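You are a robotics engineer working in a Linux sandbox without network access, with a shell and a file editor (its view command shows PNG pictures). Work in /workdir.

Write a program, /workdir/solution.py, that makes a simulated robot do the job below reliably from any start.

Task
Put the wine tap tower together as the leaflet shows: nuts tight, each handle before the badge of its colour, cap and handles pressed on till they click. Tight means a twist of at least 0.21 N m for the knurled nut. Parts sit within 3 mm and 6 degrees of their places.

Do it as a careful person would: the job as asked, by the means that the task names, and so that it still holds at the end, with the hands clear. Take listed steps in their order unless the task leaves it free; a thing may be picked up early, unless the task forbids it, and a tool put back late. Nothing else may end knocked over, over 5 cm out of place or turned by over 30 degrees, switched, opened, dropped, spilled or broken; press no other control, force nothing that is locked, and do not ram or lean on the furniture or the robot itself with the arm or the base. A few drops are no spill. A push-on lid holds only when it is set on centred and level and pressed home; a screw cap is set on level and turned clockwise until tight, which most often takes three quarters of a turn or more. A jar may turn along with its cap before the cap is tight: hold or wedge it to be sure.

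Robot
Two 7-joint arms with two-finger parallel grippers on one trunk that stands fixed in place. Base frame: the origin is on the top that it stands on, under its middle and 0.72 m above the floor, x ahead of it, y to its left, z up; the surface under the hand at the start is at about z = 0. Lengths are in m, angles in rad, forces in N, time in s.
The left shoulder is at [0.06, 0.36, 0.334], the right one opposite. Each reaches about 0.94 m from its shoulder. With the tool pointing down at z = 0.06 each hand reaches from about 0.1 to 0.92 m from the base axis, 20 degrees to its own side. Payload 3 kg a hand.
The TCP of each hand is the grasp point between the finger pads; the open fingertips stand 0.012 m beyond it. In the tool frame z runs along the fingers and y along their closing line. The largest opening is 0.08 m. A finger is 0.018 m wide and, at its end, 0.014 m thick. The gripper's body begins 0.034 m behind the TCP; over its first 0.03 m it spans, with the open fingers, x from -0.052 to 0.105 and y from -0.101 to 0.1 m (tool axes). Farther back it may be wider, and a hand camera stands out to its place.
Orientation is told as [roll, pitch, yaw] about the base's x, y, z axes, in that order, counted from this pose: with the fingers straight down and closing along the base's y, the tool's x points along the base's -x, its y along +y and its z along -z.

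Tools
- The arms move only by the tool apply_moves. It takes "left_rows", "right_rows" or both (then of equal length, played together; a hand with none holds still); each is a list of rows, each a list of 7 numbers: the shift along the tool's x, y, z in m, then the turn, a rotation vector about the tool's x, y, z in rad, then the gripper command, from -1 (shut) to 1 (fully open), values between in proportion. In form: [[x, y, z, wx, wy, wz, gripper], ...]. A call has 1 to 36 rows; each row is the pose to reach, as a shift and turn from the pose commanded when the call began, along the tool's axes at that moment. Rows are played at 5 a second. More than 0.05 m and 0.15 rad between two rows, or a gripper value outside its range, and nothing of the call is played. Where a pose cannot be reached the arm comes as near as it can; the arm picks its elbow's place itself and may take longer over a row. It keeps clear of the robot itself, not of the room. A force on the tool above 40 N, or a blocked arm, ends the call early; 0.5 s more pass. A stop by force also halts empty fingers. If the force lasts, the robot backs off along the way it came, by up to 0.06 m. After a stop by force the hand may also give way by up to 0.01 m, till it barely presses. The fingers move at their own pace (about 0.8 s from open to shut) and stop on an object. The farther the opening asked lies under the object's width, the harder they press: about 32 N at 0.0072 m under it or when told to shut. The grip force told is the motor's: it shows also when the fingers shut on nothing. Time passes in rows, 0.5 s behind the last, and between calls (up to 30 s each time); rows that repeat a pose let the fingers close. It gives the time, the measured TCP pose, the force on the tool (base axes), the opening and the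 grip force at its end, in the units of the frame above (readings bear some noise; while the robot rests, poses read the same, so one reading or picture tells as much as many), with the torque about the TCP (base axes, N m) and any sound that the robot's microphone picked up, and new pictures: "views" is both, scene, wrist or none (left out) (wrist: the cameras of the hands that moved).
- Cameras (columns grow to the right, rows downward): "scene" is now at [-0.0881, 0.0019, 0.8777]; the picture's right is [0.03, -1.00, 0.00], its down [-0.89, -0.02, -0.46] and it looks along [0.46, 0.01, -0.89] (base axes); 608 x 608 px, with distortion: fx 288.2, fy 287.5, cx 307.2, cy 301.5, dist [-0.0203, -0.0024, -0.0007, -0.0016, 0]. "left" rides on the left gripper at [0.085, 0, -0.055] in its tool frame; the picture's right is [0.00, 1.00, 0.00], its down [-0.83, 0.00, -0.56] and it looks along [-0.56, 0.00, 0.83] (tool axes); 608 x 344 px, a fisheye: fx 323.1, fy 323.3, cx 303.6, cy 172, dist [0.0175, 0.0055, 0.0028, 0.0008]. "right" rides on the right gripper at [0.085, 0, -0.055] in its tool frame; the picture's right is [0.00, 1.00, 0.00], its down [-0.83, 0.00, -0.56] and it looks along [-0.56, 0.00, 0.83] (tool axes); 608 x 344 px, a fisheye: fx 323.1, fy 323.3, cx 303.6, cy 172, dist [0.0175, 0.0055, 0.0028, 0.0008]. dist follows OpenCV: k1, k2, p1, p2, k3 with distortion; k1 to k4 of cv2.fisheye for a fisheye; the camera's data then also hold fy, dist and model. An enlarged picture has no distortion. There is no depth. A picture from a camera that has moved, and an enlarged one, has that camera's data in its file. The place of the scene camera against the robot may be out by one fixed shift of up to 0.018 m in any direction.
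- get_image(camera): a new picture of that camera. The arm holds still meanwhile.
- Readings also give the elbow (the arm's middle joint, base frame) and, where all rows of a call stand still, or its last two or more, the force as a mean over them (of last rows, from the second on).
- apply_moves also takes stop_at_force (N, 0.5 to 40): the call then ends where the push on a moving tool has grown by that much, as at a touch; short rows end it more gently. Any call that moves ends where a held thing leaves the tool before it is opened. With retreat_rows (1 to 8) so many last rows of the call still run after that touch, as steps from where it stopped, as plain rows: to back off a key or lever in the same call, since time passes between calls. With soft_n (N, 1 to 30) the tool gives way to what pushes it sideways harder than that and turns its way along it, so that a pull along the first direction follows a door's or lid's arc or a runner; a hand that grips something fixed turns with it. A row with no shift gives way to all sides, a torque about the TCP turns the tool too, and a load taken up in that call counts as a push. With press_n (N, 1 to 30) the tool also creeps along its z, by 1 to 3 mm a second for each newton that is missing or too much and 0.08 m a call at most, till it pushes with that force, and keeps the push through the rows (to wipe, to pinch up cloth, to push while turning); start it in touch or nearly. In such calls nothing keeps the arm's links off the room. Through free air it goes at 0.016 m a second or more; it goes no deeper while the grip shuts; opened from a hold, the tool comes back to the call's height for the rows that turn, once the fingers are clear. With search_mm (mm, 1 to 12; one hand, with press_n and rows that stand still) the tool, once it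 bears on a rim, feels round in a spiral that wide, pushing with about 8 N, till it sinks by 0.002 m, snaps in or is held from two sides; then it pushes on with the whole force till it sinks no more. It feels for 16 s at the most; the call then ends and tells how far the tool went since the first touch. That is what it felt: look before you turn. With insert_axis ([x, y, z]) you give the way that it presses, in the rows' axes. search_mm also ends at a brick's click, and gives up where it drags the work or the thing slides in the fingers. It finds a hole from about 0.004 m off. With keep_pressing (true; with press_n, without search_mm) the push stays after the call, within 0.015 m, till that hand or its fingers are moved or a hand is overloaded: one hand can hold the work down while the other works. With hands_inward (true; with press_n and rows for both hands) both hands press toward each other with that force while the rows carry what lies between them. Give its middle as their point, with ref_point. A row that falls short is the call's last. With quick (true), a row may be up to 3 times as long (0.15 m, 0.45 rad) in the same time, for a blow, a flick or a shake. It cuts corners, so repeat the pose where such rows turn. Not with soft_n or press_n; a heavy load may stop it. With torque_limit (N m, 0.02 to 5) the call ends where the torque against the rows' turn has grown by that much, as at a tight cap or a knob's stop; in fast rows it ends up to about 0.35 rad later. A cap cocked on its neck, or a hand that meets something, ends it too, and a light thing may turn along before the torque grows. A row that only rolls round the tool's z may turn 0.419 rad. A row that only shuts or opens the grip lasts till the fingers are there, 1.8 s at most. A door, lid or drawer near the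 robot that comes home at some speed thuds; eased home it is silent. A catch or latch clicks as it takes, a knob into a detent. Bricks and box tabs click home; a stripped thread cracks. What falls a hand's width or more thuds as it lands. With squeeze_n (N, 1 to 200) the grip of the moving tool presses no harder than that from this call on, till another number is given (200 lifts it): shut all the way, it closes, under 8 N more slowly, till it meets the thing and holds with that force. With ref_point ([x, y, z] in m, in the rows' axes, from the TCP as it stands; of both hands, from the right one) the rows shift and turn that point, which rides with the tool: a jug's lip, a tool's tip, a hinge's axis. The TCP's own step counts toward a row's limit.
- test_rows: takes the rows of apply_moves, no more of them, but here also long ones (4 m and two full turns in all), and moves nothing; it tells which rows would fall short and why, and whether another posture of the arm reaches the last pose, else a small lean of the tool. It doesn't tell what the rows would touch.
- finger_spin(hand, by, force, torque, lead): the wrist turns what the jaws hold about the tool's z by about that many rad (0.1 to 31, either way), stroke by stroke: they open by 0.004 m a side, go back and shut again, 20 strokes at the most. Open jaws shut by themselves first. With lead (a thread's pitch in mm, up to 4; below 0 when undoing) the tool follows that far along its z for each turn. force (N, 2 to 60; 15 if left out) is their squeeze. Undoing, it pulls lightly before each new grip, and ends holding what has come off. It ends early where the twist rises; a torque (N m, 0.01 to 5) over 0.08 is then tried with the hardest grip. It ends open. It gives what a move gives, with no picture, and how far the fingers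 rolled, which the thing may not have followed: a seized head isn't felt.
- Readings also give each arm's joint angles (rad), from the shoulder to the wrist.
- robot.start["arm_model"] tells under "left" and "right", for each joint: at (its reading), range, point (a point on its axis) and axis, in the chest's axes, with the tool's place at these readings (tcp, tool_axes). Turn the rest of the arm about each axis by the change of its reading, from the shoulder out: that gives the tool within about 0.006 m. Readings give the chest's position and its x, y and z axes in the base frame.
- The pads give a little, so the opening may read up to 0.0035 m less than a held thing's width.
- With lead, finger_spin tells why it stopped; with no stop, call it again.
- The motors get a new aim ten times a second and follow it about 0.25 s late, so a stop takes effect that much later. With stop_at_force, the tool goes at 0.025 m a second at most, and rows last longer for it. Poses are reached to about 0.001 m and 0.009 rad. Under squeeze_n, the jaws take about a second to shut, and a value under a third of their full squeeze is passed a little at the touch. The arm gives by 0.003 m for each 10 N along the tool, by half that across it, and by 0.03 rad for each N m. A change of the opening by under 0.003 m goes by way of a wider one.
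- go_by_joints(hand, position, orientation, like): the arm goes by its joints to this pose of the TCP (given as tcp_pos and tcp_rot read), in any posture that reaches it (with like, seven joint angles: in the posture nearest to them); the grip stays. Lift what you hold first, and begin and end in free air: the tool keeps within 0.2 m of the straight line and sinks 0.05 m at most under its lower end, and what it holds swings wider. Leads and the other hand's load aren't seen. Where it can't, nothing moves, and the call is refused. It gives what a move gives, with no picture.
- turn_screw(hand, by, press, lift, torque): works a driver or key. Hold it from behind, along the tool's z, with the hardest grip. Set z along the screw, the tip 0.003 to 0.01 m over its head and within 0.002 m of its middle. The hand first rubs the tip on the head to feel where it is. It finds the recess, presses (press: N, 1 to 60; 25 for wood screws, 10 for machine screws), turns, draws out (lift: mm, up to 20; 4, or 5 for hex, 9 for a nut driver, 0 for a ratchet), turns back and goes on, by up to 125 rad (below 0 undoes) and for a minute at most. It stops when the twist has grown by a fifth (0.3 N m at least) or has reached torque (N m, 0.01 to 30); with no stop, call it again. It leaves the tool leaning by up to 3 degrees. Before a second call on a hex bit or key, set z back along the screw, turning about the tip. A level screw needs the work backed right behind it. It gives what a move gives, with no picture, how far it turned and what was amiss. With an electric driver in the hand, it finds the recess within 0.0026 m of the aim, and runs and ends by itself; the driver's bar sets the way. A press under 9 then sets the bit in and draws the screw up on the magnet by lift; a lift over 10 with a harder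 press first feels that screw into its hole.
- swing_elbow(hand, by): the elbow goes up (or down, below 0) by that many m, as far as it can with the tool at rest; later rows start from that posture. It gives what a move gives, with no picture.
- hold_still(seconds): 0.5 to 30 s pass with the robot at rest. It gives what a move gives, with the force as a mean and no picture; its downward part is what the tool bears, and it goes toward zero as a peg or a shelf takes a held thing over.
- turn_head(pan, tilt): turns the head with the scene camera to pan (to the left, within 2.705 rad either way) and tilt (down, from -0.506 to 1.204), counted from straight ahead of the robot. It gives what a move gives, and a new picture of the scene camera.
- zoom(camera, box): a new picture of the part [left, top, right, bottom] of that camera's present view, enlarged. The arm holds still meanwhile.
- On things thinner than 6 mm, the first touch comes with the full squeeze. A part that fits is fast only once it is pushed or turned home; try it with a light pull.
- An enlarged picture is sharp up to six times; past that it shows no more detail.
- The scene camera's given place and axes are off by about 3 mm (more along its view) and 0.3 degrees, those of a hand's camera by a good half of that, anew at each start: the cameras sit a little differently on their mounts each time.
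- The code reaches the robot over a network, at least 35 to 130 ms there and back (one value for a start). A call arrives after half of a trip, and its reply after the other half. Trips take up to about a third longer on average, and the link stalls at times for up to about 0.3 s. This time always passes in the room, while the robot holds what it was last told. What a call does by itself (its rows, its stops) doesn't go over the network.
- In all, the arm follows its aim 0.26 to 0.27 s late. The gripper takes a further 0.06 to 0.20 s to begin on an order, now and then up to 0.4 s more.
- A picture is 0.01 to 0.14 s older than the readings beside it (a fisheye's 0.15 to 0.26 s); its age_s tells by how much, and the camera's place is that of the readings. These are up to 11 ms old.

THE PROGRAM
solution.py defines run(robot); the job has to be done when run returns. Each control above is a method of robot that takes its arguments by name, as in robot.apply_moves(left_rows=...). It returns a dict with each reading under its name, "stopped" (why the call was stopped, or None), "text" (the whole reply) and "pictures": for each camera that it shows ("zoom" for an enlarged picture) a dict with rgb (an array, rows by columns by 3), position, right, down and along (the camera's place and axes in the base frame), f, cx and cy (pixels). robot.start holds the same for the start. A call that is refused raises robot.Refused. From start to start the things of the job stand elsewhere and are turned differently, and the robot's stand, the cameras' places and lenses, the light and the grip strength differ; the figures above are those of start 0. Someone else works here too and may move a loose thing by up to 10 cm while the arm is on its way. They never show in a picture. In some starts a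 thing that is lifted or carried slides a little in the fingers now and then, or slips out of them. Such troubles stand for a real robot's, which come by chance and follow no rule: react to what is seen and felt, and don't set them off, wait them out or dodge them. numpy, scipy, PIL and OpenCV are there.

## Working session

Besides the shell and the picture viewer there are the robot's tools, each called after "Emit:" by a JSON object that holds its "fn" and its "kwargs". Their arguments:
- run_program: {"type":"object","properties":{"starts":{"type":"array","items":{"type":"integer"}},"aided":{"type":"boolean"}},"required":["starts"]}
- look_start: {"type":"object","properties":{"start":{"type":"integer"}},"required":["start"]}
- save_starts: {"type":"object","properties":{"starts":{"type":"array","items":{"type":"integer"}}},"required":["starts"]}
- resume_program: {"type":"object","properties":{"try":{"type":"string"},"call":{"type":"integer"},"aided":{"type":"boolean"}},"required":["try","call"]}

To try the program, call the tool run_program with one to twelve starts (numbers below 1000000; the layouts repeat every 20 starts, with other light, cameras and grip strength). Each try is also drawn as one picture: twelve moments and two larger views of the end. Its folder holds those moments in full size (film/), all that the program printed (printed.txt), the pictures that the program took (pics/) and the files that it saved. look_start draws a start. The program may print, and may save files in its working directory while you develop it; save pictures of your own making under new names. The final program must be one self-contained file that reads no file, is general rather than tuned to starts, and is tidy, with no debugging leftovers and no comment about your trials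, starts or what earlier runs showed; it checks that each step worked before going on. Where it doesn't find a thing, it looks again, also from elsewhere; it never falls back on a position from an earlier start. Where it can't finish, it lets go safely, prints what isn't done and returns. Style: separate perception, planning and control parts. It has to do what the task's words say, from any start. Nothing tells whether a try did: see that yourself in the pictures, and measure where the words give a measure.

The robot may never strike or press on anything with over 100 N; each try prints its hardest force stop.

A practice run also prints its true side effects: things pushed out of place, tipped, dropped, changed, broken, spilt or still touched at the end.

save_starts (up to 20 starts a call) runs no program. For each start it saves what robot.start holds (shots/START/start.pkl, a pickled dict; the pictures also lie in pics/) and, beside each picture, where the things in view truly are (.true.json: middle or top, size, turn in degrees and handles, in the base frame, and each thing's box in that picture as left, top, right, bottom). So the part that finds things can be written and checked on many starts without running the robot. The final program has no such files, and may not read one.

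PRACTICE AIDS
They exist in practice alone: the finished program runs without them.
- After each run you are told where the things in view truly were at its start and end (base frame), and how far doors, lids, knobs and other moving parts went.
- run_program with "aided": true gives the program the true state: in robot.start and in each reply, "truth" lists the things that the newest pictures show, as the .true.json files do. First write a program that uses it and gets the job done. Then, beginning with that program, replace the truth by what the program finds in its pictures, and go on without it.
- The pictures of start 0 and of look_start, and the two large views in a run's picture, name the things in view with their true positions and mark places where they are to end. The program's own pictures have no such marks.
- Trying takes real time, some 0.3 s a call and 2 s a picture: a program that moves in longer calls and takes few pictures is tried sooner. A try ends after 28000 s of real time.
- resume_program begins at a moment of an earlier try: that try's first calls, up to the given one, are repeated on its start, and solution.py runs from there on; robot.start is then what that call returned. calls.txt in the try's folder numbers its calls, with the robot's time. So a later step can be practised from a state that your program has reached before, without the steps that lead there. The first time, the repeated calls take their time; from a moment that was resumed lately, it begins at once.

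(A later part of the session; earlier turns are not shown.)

```bash
cd /workdir; wc -l src/*; cat src/d_plan.py
```

```text
   319 src/a_models.py
   297 src/b_vision.py
   267 src/c_find.py
   642 src/d_plan.py
   157 src/e_ctrl.py
   541 src/f_job.py
  2223 total
# ======================================================================================
# Planning
# ======================================================================================

def tube(start, end, radius, spacing=0.006):
    length = np.linalg.norm(end - start)
    profile = np.array([(0, 0), (radius, 0), (radius, length), (0, length)])
    return start + skin(profile, spacing) @ frame_along(unit(end - start)).T


def ball(middle, radius):
    angles = np.linspace(0, math.pi, 9)
    return middle + skin(radius * np.stack([np.sin(angles), -np.cos(angles)], axis=1), 0.02)


def block(origin, axes, low, high, spacing=0.006):
    lines = [np.linspace(a, b, math.ceil((b - a) / spacing) + 1) for a, b in zip(low, high)]
    return origin + grid(*lines) @ axes.T


def fence(origin, axes, low, high, height):
    """The upper edge of a rim round a rectangle."""
    points = block(np.zeros(3), np.eye(3), (*low, height), (*high, height), 0.004)
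    return origin + points[(np.isclose(points[:, :2], low) | np.isclose(points[:, :2], high)).any(axis=1)] @ axes.T


SNUG, AMPLE = 0.0008, 0.04              # the least room that will do, and the most that is measured
BENCH_SIDE, BENCH_BACK = 0.605, 0.72    # the arms keep within these, as a wall may stand beside the bench and a ledge behind it


class World:
    """What is known of the room: the points of all fixed things, the loose parts and the mounted ones."""

    GIVE = 0.003        # flat supports count as this much lower, since the fingertips must come close to them

    def __init__(self, reaches, head):
        self.room = [tube(reach.shoulder * [1, 1, 0], reach.shoulder, 0.085, 0.015) for reach in reaches.values()]
        self.room += [tube(np.zeros(3), head + 0.08 * UP, 0.06, 0.02), tube(np.zeros(3), 0.18 * UP, 0.092, 0.015),
                      grid([BENCH_BACK], span(BENCH_SIDE, 0.012), np.linspace(0, 0.16, 14))]
        self.shoulders = {hand: ball(reach.shoulder, 0.125) for hand, reach in reaches.items()}
        self.resting = {hand: reach.skin_at_rest() for hand, reach in reaches.items()}
        self.tower, self.leaflet, self.holders, self.loose, self.mounted = [], [], [], [], []
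        self.flats = []     # the drip tray's grid, then the plates of the holders

    def set_tower(self, tower):
        axes, self.tower = tower.axes, []
        back, left = axes[:, 0], axes[:, 1]
        for tap in tower.taps:
            rim = tap.foot
            self.tower += [tube(rim - 0.015 * UP, rim, 0.011, 0.004), tube(rim - 0.05 * UP, rim - 0.012 * UP, 0.015),
                           tube(rim - 0.027 * UP, rim - 0.027 * UP + 0.07 * back, 0.016),
                           block(rim, axes, (-0.041, -0.008, -0.078), (-0.024, 0.008, -0.035)),
                           block(rim, axes, (-0.030, -0.008, -0.050), (-0.010, 0.008, -0.028)),
                           block(rim, axes, (0.052, -0.037, -0.012), (0.060, 0.037, 0.025))]
        top = tower.column.foot
        base, bar = top * [1, 1, 0], top - 0.054 * UP
        drip_tray = (-0.220, -0.180), (-0.062, 0.180)
        self.tower += [tube(base, top, 0.038, 0.008), tube(bar - 0.176 * left, bar + 0.176 * left, 0.034, 0.008),
                       tube(base, base + (0.005 - self.GIVE) * UP, 0.056, 0.008), fence(base, axes, *drip_tray, 0.018 - self.GIVE / 2)]
        self.flats = [block(base + (0.0125 - self.GIVE) * UP, axes, *((*corner, 0) for corner in drip_tray), 0.008)]

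    def set_leaflet(self, foot, axes):
        """The sheet, and the space under it, where its stand is."""
        sheet = block(foot, axes, (-0.002, -LEAFLET_WIDTH / 2, 0), (-0.002, LEAFLET_WIDTH / 2, LEAFLET_LENGTH), 0.01)
        self.leaflet = [sheet, np.linspace(sheet[::7], sheet[::7] * [1, 1, 0], 8).reshape(-1, 3)]

    def add_holders(self, tower):
        """The trays, which are where the parts stand in them."""
        standing = [part for part in self.loose if part.tilt < 0.1]
        levers = [part.foot * [1, 1, 0] for part in standing if part.kind is LEVER]
        handles = [part.foot * [1, 1, 0] for part in standing if part.kind.shape is HANDLE_SHAPE]
        plate = TRAY_HEIGHT - self.GIVE
        axes = row_axes(levers, tower.axes)
        for spot in levers:
            peg = spot - 0.080 * axes[:, 0]
            inward = spot + 0.008 * unit(np.mean(levers, axis=0) - spot + 1e-9)
            self.flats.append(block(spot, axes, (-0.104, -0.026, plate), (0.024, 0.026, plate)))
            self.holders += [block(inward, axes, (-0.015, -0.026, 0.016), (0.015, 0.026, 0.022), 0.005),
                             tube(peg + TRAY_HEIGHT * UP, peg + (0.016 - self.GIVE / 2) * UP, 0.0078, 0.003),
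                             tube(peg + 0.016 * UP, peg + 0.024 * UP, 0.004, 0.003)]
        axes = row_axes(handles, tower.axes)
        for spot in handles:
            self.flats.append(block(spot, axes, (-0.104, -0.026, plate), (0.124, 0.026, plate)))
            self.holders.append(tube(spot + TRAY_HEIGHT * UP, spot + 0.020 * UP, 0.004, 0.003))
        ring = skin(np.array([(0.035, 0.0), (0.041, 0.0), (0.041, 0.009), (0.035, 0.009)]), 0.005)
        self.holders += [part.foot + ring for part in standing if part.kind is CAP]

    def obstacles(self, hand=None, without=None):
        """All points but those of one body; if they are for a hand, also its own shoulder and the other arm at rest."""
        bodies = [body.skin for body in self.loose + self.mounted if body is not without]
        arms = [self.shoulders[name] if name == hand else self.resting[name] for name in self.resting if hand]
        return cKDTree(np.concatenate(self.room + self.tower + self.leaflet + self.flats + self.holders + bodies + arms))

    def floor(self, place):
        """The height of the table at a place, or of the tray that is all round it there."""
        points = np.concatenate(self.flats)
        near = points[np.abs(points[:, :2] - place[:2]).max(axis=1) < 0.012]
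        return near[0, 2] + self.GIVE if len(near) and np.ptp(near[:, :2], axis=0).min() > 0.014 else 0.0

    def screens(self):
        """The points of all that may hide something on the table."""
        points = np.concatenate(self.tower + self.leaflet[:1] + [body.skin for body in self.mounted])
        return points[points[:, 2] > 0.03]

    def parts(self, kind):
        return [part for part in self.loose if part.kind is kind]

    def spare(self, kind):
        """How many parts of this kind have to be loose."""
        return kind.count - sum(part.kind is kind for part in self.mounted)

    def missing(self):
        return [kind for kind in KINDS if len(self.parts(kind)) < self.spare(kind)]

    def note(self, parts):
        """Takes in sightings. Of each kind only so many are believed as there can be."""
        self.loose = apart(self.loose + parts)
        self.loose = [part for kind in KINDS for part in self.parts(kind)[:self.spare(kind)]]

    def free_places(self, near):
        """Bare places on the table, the best first: not far off, and with nothing tall about."""
        points = self.obstacles().data
        places = grid(np.arange(0.12, BENCH_BACK - 0.1, 0.02), span(BENCH_SIDE - 0.15, 0.02), [0])
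        bare, roomy = (cKDTree(points[(points[:, 2] > height) & (points[:, 2] < 0.25)] * [1, 1, 0]).query(places)[0] for height in (0, 0.04))
        costs = np.linalg.norm(places - near * [1, 1, 0], axis=1) - 8 * np.minimum(roomy, 0.16) - 4 * np.minimum(bare, 0.08)
        chosen = []
        for place in places[[index for index in np.argsort(costs) if bare[index] > 0.055]]:
            if all(level_gap(place, other) > 0.12 for other in chosen):
                chosen.append(place)
        return chosen[:4]


def row_axes(spots, usual):
    """Back, left and up of a row of holders."""
    if len(spots) < 2:
        return usual
    left = np.linalg.svd(np.array(spots) - np.mean(spots, axis=0))[2][0]
    left = left * np.sign(left @ usual[:, 1])
    return np.stack([np.cross(left, UP), left, UP], axis=1)


def to_hand(body, position, axes):
    return replace(body, foot=(body.foot - position) @ axes, axis=body.axis @ axes, sunk=0.0)


def from_hand(load, position, axes):
    return replace(load, foot=position + axes @ load.foot, axis=axes @ load.axis)


def upright_pitch(load):
    """The pitch of the hand at which its load stands upright."""
    return math.atan2(load.axis[0], -load.axis[2])


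def between(start, end, step, angle=0.13):
    """Poses from start (left out) to end, no farther apart than that."""
    change = offset(end, start)
    count = max(1, math.ceil(np.linalg.norm(change[:3]) / step), math.ceil(np.linalg.norm(change[3:]) / angle))
    return list(np.linspace(start, start + change, count + 1)[1:])


YAWS = span(3.0, 0.2)
CORNERS = grid([0, 1], [0, 1], [0, 1])[:, None]


def hand_room(position, axes, opening, obstacles, load=None):
    """The least distance of the hand and its load from the obstacles, the table and the sides of the bench."""
    low, high = hand_blocks(opening)
    corners = low + CORNERS * (high - low)
    corners = position + np.concatenate([corners, corners * [1, -1, 1]]) @ axes.T
    gap = min(AMPLE, corners[..., 2].min() + World.GIVE, BENCH_SIDE - np.abs(corners[..., 1]).max())
    local = (obstacles.data - position) @ axes
    local = local[(np.abs(local[:, 1]) < 0.146) & (np.abs(local[:, 0] - 0.02) < 0.13) & (np.abs(local[:, 2] + 0.035) < 0.155)]
    if not len(local):
        return gap
    if load is not None:
        heights = (local - load.middle) @ load.axis
        radii = np.linalg.norm(local - load.middle - heights[:, None] * load.axis, axis=1)
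        gap = min(gap, np.hypot(np.maximum(np.abs(heights) - load.kind.shape.height / 2, 0),
                                np.maximum(radii - load.kind.shape.radius, 0)).min())
    local[:, 1] = np.abs(local[:, 1])
    outside = np.maximum(np.maximum(low[:, None] - local, local - high[:, None]), 0)
    return min(gap, math.sqrt(np.einsum("bnk,bnk->bn", outside, outside).min()))


def room_at(poses, opening, obstacles, load=None):
    return min(hand_room(pose[:3], tool_axes(pose), opening, obstacles, load) for pose in poses)


@dataclass(eq=False)
class Stance:
    """A pose of the hand with the joint angles in which the arm takes it, and how ill they suit the arm."""
    pose: np.ndarray
    joints: np.ndarray
    strain: float = 0.0


class Reach:
    """The build of one arm. Each joint turns the axis of the joint before it into that of the joint after it."""

    UPPER_ARM, FOREARM, ELBOW, WRIST, HAND = 0.316, 0.384, 0.0825, 0.088, 0.207
    SWINGS = span(1.2, 0.075)       # of the wrist round the hand's axis, from the side that faces the shoulder
    RADII = np.array([0.062, 0.062, 0.063, 0.06, 0.05, 0.047, 0.06, 0.056, 0.054, 0.05, 0.05])

    def __init__(self, model, chest):
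        self.shoulder = np.array(model["point"][1]) + chest
        self.limits = np.array(model["range"])
        self.mirror = math.copysign(1, model["axis"][0][2])
        self.senses = np.where(np.arange(7) % 2, 1, self.mirror)
        self.rest = self.unswung(np.array([*(self.shoulder + [0.42, 0, 0.46]), 0.0, -0.7]))

    def postures(self, pose):
        """The joint angles for a pose, one row for each swing; not numbers where there are none."""
        _, across, along = tool_axes(pose).T
        end = pose[:3] - self.HAND * along
        wrist = swung(unit(np.cross(along, self.shoulder - end)), along, self.SWINGS[:, None])
        aside = np.cross(wrist, along)
        back = self.shoulder - end - self.WRIST * aside
        stretch, back = np.sqrt(dot(back, back)), unit(back)

        def splay(bone, other):
            """The angle between a bone and the line from shoulder to wrist."""
            cosine = (stretch ** 2 + bone ** 2 - other ** 2) / (2 * stretch * math.hypot(bone, self.ELBOW))
            return np.arccos(cosine) + math.atan2(self.ELBOW, bone)

        with np.errstate(invalid="ignore"):
            up, out = -dot(back, along), dot(back, aside)
            bend = np.arctan2(out, up) - np.arccos(np.cos(splay(self.FOREARM, self.UPPER_ARM)) / np.hypot(up, out))
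            forearm = swung(along, wrist, -bend)
            elbow = unit(np.cross(forearm, back))
            upper_arm = swung(-back, elbow, -splay(self.UPPER_ARM, self.FOREARM))
        shoulder = unit(np.cross(UP, upper_arm) + 1e-6 * elbow)
        shoulder *= np.sign(dot(shoulder, elbow))
        axes = np.stack(np.broadcast_arrays([0, 1, 0], UP, shoulder, upper_arm, elbow, forearm, wrist, along, across), axis=1)
        before, own, after = axes[:, :-2], axes[:, 1:-1], axes[:, 2:]
        angles = np.arctan2(dot(np.cross(before, after), own), dot(before, after))[..., 0] * self.senses
        middle = self.limits.mean(axis=1)
        return middle + wrapped(angles - middle)

    def unswung(self, pose):
        return Stance(pose, self.postures(pose)[len(self.SWINGS) // 2])

    def build(self, joints):
        """For each row of joint angles: the tool's place, its axes, and the middles of balls that cover the arm."""
        axes = [np.array([0.0, 1.0, 0.0]), UP]
        for angle in (joints * self.senses).T:
            axes.append(swung(axes[-2], axes[-1], angle[:, None]))
        upper_arm, elbow_axis, forearm, wrist_axis, along, across = axes[3:]
        elbow = self.shoulder + self.UPPER_ARM * upper_arm + self.ELBOW * np.cross(elbow_axis, upper_arm)
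        wrist = elbow + self.FOREARM * forearm - self.ELBOW * np.cross(elbow_axis, forearm)
        end = wrist - self.WRIST * np.cross(wrist_axis, along)
        bulge = self.mirror * wrist_axis
        balls = [elbow + 0.055 * elbow_axis, elbow - 0.055 * elbow_axis, wrist - 0.30 * forearm, wrist - 0.22 * forearm,
                 wrist - 0.16 * forearm + 0.06 * bulge, wrist - 0.08 * forearm + 0.08 * bulge, wrist + 0.07 * bulge, wrist,
                 end, end - 0.04 * along, end + 0.06 * along]
        return end + self.HAND * along, np.stack([np.cross(across, along), across, along], axis=-1), np.stack(balls, axis=1)

    def skin_at_rest(self):
        """Points all over shoulder, arm and hand, with some margin."""
        position, axes, balls = (each[0] for each in self.build(self.rest.joints[None]))
        return np.concatenate([tube(self.shoulder - [0, 0.135, 0], self.shoulder + [0, 0.135, 0], 0.065, 0.015),
                               tube(self.shoulder, balls[:2].mean(axis=0), 0.08, 0.02), *map(ball, balls, self.RADII + 0.02),
                               block(position, axes, (-0.07, -0.12, -0.15), (0.125, 0.12, 0.025), 0.025)])

    def arm_room(self, balls, obstacles):
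        gaps = np.minimum(balls[..., 2], BENCH_SIDE - np.abs(balls[..., 1]))
        gaps = np.minimum(gaps, obstacles.query(balls, distance_upper_bound=AMPLE + self.RADII.max())[0])
        return np.minimum((gaps - self.RADII).min(axis=1), AMPLE)
< truncated lines 277-382 >
...rn abs(lean - 0.15) + 4 * grasp.skew + level_gap(grasp.part.middle, self.foot)

    def way_in(self, load, yaw):
        """Poses of the hand with its load well over the mouth, close over it, just past it, and home."""
        pose = np.array([0, 0, 0, yaw, upright_pitch(load)])
        feet = self.mouth + 0.028 * UP, self.mouth + 0.005 * UP, self.mouth - (self.kind.bore + 0.003) * UP, self.foot
        return [shifted(pose, foot - tool_axes(pose) @ load.foot) for foot in feet]

    def choices(self, load, yaw):
        yield self.way_in(load, yaw), 0.0

    def catches(self, part):
        """Whether the part is so far in, or on, that it stays there when it is let go."""
        return part.foot[2] + self.kind.bore < self.mouth[2] - 0.010

    def holds(self, part):
        return part.foot[2] > self.foot[2] - 0.005 and level_gap(part.foot, self.foot) < 0.01


@dataclass
class Siding:
    """Free places on the table, where a part can be put out of the way, or so that it can be taken up better."""
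    places: list

    PITCHES = np.linspace(-0.45, 0.85, 14)      # at which the fingers can reach the table

    @staticmethod
    def skew(kind):
        return 0.7 if kind.long else 1.1

    @staticmethod
    def unrest(load, pitch):
        """How far the load is, at this pitch, from the attitude that it is to have: upright, unless it is long and would topple."""
        tilt = from_hand(load, np.zeros(3), tool_axes([0, 0, 0, 0, pitch])).facing(UP).tilt
        stands = not load.kind.long or load.kind.clicks and tilt < 0.02
        return tilt if stands else 0.2 + abs(tilt - math.pi / 2)

    def best_pitch(self, load):
        pitches = [np.clip(upright_pitch(load), *self.PITCHES[[0, -1]]), *self.PITCHES]
        return min(pitches, key=lambda pitch: self.unrest(load, pitch) + 0.1 * abs(pitch))

    def cost(self, grasp):
        return 2 * self.unrest(grasp.load, self.best_pitch(grasp.load)) + 2 * min(grasp.skew, 1.3 - grasp.skew)

    def choices(self, load, yaw):
        pose = np.array([0, 0, 0, yaw, self.best_pitch(load)])
        part = from_hand(load, np.zeros(3), tool_axes(pose))
        for rank, place in enumerate(self.places):
            down = shifted(pose, place - [*part.middle[:2], min(part.lowest, -tip_depth(pose[4]))])
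            yield [shifted(down, 0.04 * UP), down], 0.25 * rank


def goal_stances(load, opening, goal, reach, obstacles, near):
    """The stances from which the hand can put its load into a seat or siding and let go; the best first, and yaws near that one."""
    options = []
    for yaw in [near, *YAWS]:
        for way, cost in goal.choices(load, yaw):
            room = room_at(way, opening, obstacles)
            for stance in reach.stances([way[0], way[-1]], obstacles)[:1] if room > SNUG else ():
                options.append((cost + stance.strain + 0.1 * abs(wrapped(yaw - near)) + 0.1 * abs(yaw) + 100 * max(0.0, 0.008 - room), stance))
    return [stance for _, stance in sorted(options, key=lambda option: option[0])]


def tip_depth(pitch):
    """How far below the tool's point the fingers end."""
    return 0.012 * math.cos(pitch) + 0.009 * abs(math.sin(pitch))


class Move:
    """What a hand is to do with a part. It comes to the pose from the one above it, with its fingers at the opening."""
    hand, cost = "", 0.0
    part = pose = above = opening = None

    @property
    def way(self):
        return [self.above, self.pose]

    def resembles(self, other):
        change = offset(self.pose, other.pose)
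        return self.hand == other.hand and np.linalg.norm(change[:3]) < 0.015 and np.linalg.norm(change[3:] * [1, 2]) < 0.5


class Grasp(Move):
    """How a hand takes a part: the pads go round it at a station of its axis, but their tips stay above what it rests on."""

    APPROACHES = ("above", "slanting", "before", "behind")

    def __init__(self, part, station, yaw, pitch, cramped, approach):
        """cramped: with the fingers opened less, and not so deep. approach: from where the hand comes."""
        self.part, self.station, self.cramped, self.approach = part, station, cramped, approach
        self.pose = np.array([*part.at(station), yaw, pitch])
        axes, points = tool_axes(self.pose), part.skin
        self.pose[:3] -= 0.002 * axes[:, 2]
        self.pose[2] = max(self.pose[2], points[:, 2].min() + 0.001 + tip_depth(pitch)) + 0.0025 * cramped
        level = 0.04 * np.cross(UP, axes[:, 1])
        self.above = shifted(self.pose, {"above": max(0.036, points[:, 2].max() + 0.026 - self.pose[2]) * UP, "slanting": -0.04 * axes[:, 2],
                                         "before": 0.005 * UP + level, "behind": 0.005 * UP - level}[approach])
        self.load = to_hand(part.facing(-axes[:, 2]), self.pose[:3], axes)
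        self.skew = abs(self.load.axis[1])
        x, y, z = ((points - self.pose[:3]) @ axes).T
        self.width = 2 * np.abs(y[(np.abs(x) < 0.0095) & (z < 0.012)]).max(initial=0)
        self.opening = self.width + (0.005 if cramped else part.kind.play)
        self.fits = 0.006 < self.width < 0.05 and not ((np.abs(x) < 0.035) & (z < -0.028)).any()

    def adapted(self, part):
        """The same grasp for the part as it is now known to lie."""
        swing = math.atan2(*part.axis[1::-1]) - math.atan2(*self.part.axis[1::-1]) if abs(part.axis[2]) < 0.8 else 0.0
        return Grasp(part, self.station, wrapped(self.pose[3] + swing), self.pose[4], self.cramped, self.approach)


def grasps(part, goal, obstacles, thorough):
    """The ways in which a hand has room to take the part for that goal; if the search is thorough, also cramped ones."""
    obstacles = cKDTree(obstacles.data[obstacles.query_ball_point(part.middle, 0.26)])
    yaws, pitches, stations = YAWS, np.arange(-4, 9) / 10, part.kind.grips[:1]
    if part.tilt > 0.1 or thorough:
        yaws = wrapped(math.atan2(part.axis[1], part.axis[0]) + np.linspace(0, 2 * math.pi, 64 if thorough else 48, endpoint=False))
        pitches, stations = np.arange(-0.5, 1.01, 0.05) if thorough else np.arange(-0.45, 0.9, 0.1), part.kind.grips
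    itself = cKDTree(part.skin)
    for station, yaw, pitch, cramped in grid(stations, yaws, pitches, range(1 + thorough)):
        if abs(np.cross(part.axis, [math.cos(yaw), math.sin(yaw), 0])[2]) > goal.skew(part.kind):
            continue
        for approach in Grasp.APPROACHES[:1 if part.sunk else 4 if thorough else 2]:
            grasp = Grasp(part, station, yaw, pitch, cramped, approach)
            if not grasp.fits or room_at([grasp.pose], grasp.opening, obstacles) < SNUG or (cost := goal.cost(grasp)) == math.inf:
                break
            way = [grasp.pose, *between(grasp.pose, grasp.above, 0.012)]
            room = room_at(way, grasp.opening, obstacles)
            if room > SNUG and (approach == "above" or room_at(way[2:], grasp.opening, obstacles, grasp.load) > 0
                                and room_at(way, grasp.opening, itself) > 0):
                grasp.cost = (cost + 0.3 * abs(pitch) + 0.15 * abs(yaw) + 0.7 * cramped + 250 * max(0.0, 0.004 - room)
                              + 40 * max(0.0, 0.010 - room))
                yield grasp
                if not thorough:
                    break


class Drag(Move):
    """How a fingertip is set on a part, to draw it out of a place where no hand can take it."""

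    def __init__(self, part, top, shift, yaw, pitch, side):
        """side: how far the fingertip is from the tool's point, along the closing line."""
        self.part, self.opening = part, max(0.0, 2 * abs(side) - 0.014)
        self.pose = np.array([*(top - tool_axes([0, 0, 0, yaw, pitch]) @ [-0.009 * np.sign(pitch), side, 0.012]), yaw, pitch])
        self.above, self.end = shifted(self.pose, 0.005 * UP), shifted(self.pose, shift)

    @property
    def way(self):
        return [self.above, self.pose, self.end]


def ways_out(part, obstacles):
    """Shifts that bring the part more into the open, each with its gain; the best few. Nothing blocks them, and it doesn't roll."""
    points, outline = obstacles.data, part.skin[::3] * [1, 1, 0]
    level, tall = (cKDTree(points[(points[:, 2] > part.lowest + low) & (points[:, 2] < part.lowest + high)] * [1, 1, 0])
                   for low, high in ((0.001, 0.035), (0.035, 0.25)))

    def openness(shift):
        place = part.middle * [1, 1, 0] + shift
        return (min(np.mean(tall.query(place, k=400)[0]), 0.16) + min(level.query(outline + shift)[0].min(), 0.02)
                - 2 * max(0.0, abs(place[1]) + 0.12 - BENCH_SIDE) - 0.1 * np.linalg.norm(shift))

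    found, least = [], min(0.002, level.query(outline)[0].min() - 0.001)
    for heading in headings(24, math.pi / 2):
        if abs(np.cross(part.axis, heading)[2]) < 0.6:
            shifts = list(takewhile(lambda shift: level.query(outline + shift)[0].min() > least, np.arange(1, 21)[:, None] * 0.005 * heading))
            found += [max(((openness(shift) - openness(0 * UP), shift) for shift in shifts[:count]), key=lambda way: way[0])
                      for count in {min(len(shifts), 8), len(shifts)} if count]
    return sorted((way for way in found if way[0] > 0.006), key=lambda way: -way[0])[:12]


def drags(part, obstacles):
    """The ways in which a hand has room to draw the part into the open. Tall or leaning parts would only be tipped over."""
    near, points = cKDTree(obstacles.data[obstacles.query_ball_point(part.middle, 0.34)]), part.skin
    ways = ways_out(part, obstacles) if np.ptp(points[:, 2]) < 0.036 else []
    for station in part.kind.grips if ways else ():
        top = np.array([*part.at(station)[:2], points[np.linalg.norm((points - part.at(station))[:, :2], axis=1) < 0.009, 2].max()])
        for yaw, pitch, side in grid(span(3.1, 0.155), np.arange(-0.7, 1.15, 0.1), (-0.047, -0.025, 0.0, 0.025, 0.047)):
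            start = Drag(part, top, 0 * UP, yaw, pitch, side)
            room = room_at([start.pose], start.opening, near)
            for gain, shift in ways if room > 0.002 and room_at([start.above], start.opening, near) > SNUG else ():
                drag = Drag(part, top, shift, yaw, pitch, side)
                least = min(room, room_at(between(drag.pose, drag.end, 0.015), drag.opening, near))
                drag.cost = 0.3 * abs(pitch) + 0.15 * abs(yaw) + 5 * abs(side) - 25 * gain + 200 * max(0.0, 0.006 - least)
                if least > 0.002:
                    yield drag
                    break


def easiest_first(moves, world, arms, failures):
    """The moves for each hand that can reach them, with its stance. An arm's strain is only worked out where it may matter."""
    obstacles = {hand: world.obstacles(hand) for hand in arms}
    queue = []
    for move, (hand, arm) in product(moves, arms.items()):
        option = copy(move)
        option.hand = hand
        option.cost += (2 * level_gap(move.part.middle, arm.reach.shoulder) + 4 * max(0.0, SURE - move.part.score)
                        + 2 * sum(map(option.resembles, failures)))
        heapq.heappush(queue, (option.cost, len(queue), option, None))
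    rejected = []
    while queue and len(rejected) < 30:
        cost, index, option, stance = heapq.heappop(queue)
        arm = arms[option.hand]
        if stance is None:
            for stance in arm.reach.stances(option.way, obstacles[option.hand])[:1]:
                heapq.heappush(queue, (cost + stance.strain, index, option, stance))
        elif sum(map(option.resembles, rejected)) < 3:
            if Router(arm.reach, option.opening, obstacles[option.hand]).route(arm.stance, stance):
                yield option, stance
            rejected.append(option)


def choose_grasp(parts, goal, world, arms, failures, thorough=False):
    """The best grasp with which to bring one of the parts to the goal, or None. failures: moves that did not work."""
    options = [grasp for part in parts for grasp in grasps(part, goal, world.obstacles(without=part), thorough)]
    for grasp, stance in easiest_first(options, world, arms, failures):
        reach, others = arms[grasp.hand].reach, world.obstacles(grasp.hand, without=grasp.part)
        router = Router(reach, grasp.width, others, grasp.load)
        if any(router.route(stance, end) for end in goal_stances(grasp.load, grasp.opening, goal, reach, others, grasp.pose[3])[:2]):
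            return grasp
    return None


def choose_drag(part, world, arms, failures):
    for drag, stance in easiest_first(drags(part, world.obstacles(without=part)), world, arms, failures):
        reach = arms[drag.hand].reach
        lifted = reach.stance_like(drag.end + drag.above - drag.pose, stance)
        if lifted and Router(reach, drag.opening, world.obstacles(drag.hand, without=part)).route(lifted, reach.rest):
            return drag
    return None


def clearing_move(part, world, arms, failures):
    """A grasp or drag that gets the part out of where it lies or, failing that, a neighbour out of its way; or None."""
    siding = Siding(world.free_places(part.middle))
    neighbours = [other for other in world.loose if other is not part and level_gap(other.middle, part.middle) < 0.13]
    neighbours.sort(key=lambda other: level_gap(other.middle, part.middle) - other.tip[2])
    choices = [partial(choose_grasp, [part], siding), partial(choose_grasp, [part], siding, thorough=True), partial(choose_drag, part),
               *(partial(choose_grasp, [other], siding) for other in neighbours)]
    return next(filter(None, (choice(world, arms, failures) for choice in choices)), None)


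def stroke_range(place, opening, reach, obstacles):
    """The yaw from which the upright hand is free to turn clockwise farthest there, and how far."""
    roll = reach.unswung(np.array([*place, 0.0, 0.0])).joints[6]
    sweeps, run = [], []
    for angle in np.arange(reach.limits[6, 0] + 0.3, reach.limits[6, 1] - 0.3, 0.1)[::int(reach.mirror)]:
        yaw = wrapped(reach.mirror * (roll - angle))
        free = room_at([np.array([*place, yaw, 0.0])], opening, obstacles) > 0.004
        run = [*run[-29:], yaw] if free else []
        if len(run) > 5:
            sweeps.append((len(run), -abs(run[len(run) // 2]), run[0]))
    if not sweeps:
        raise Trouble("there is no room to turn the nut")
    length, _, first = max(sweeps)
    return first, 0.1 * (length - 1)


def vantages(target, obstacles, mount):
    """Poses from which the hand's camera looks down on the target."""
    for distance, height in ((0.07, 0.41), (0.13, 0.41), (0.2, 0.38)):
        for heading in headings(8, math.pi / 2)[[2, 6, 0, 4, 1, 7, 3, 5]]:
            eye = target * [1, 1, 0] + distance * heading + height * UP
            pose = np.array([0, 0, 0, 0, 0.47 + math.atan2(eye[0] - target[0], height)])
            pose[:3] = eye - tool_axes(pose) @ mount
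            sight = np.linspace(eye, target + 0.25 * (eye - target), 30)
            if room_at([pose], 0.08, obstacles) > 0.02 and obstacles.query(sight)[0].min() > 0.012:
                yield pose
```

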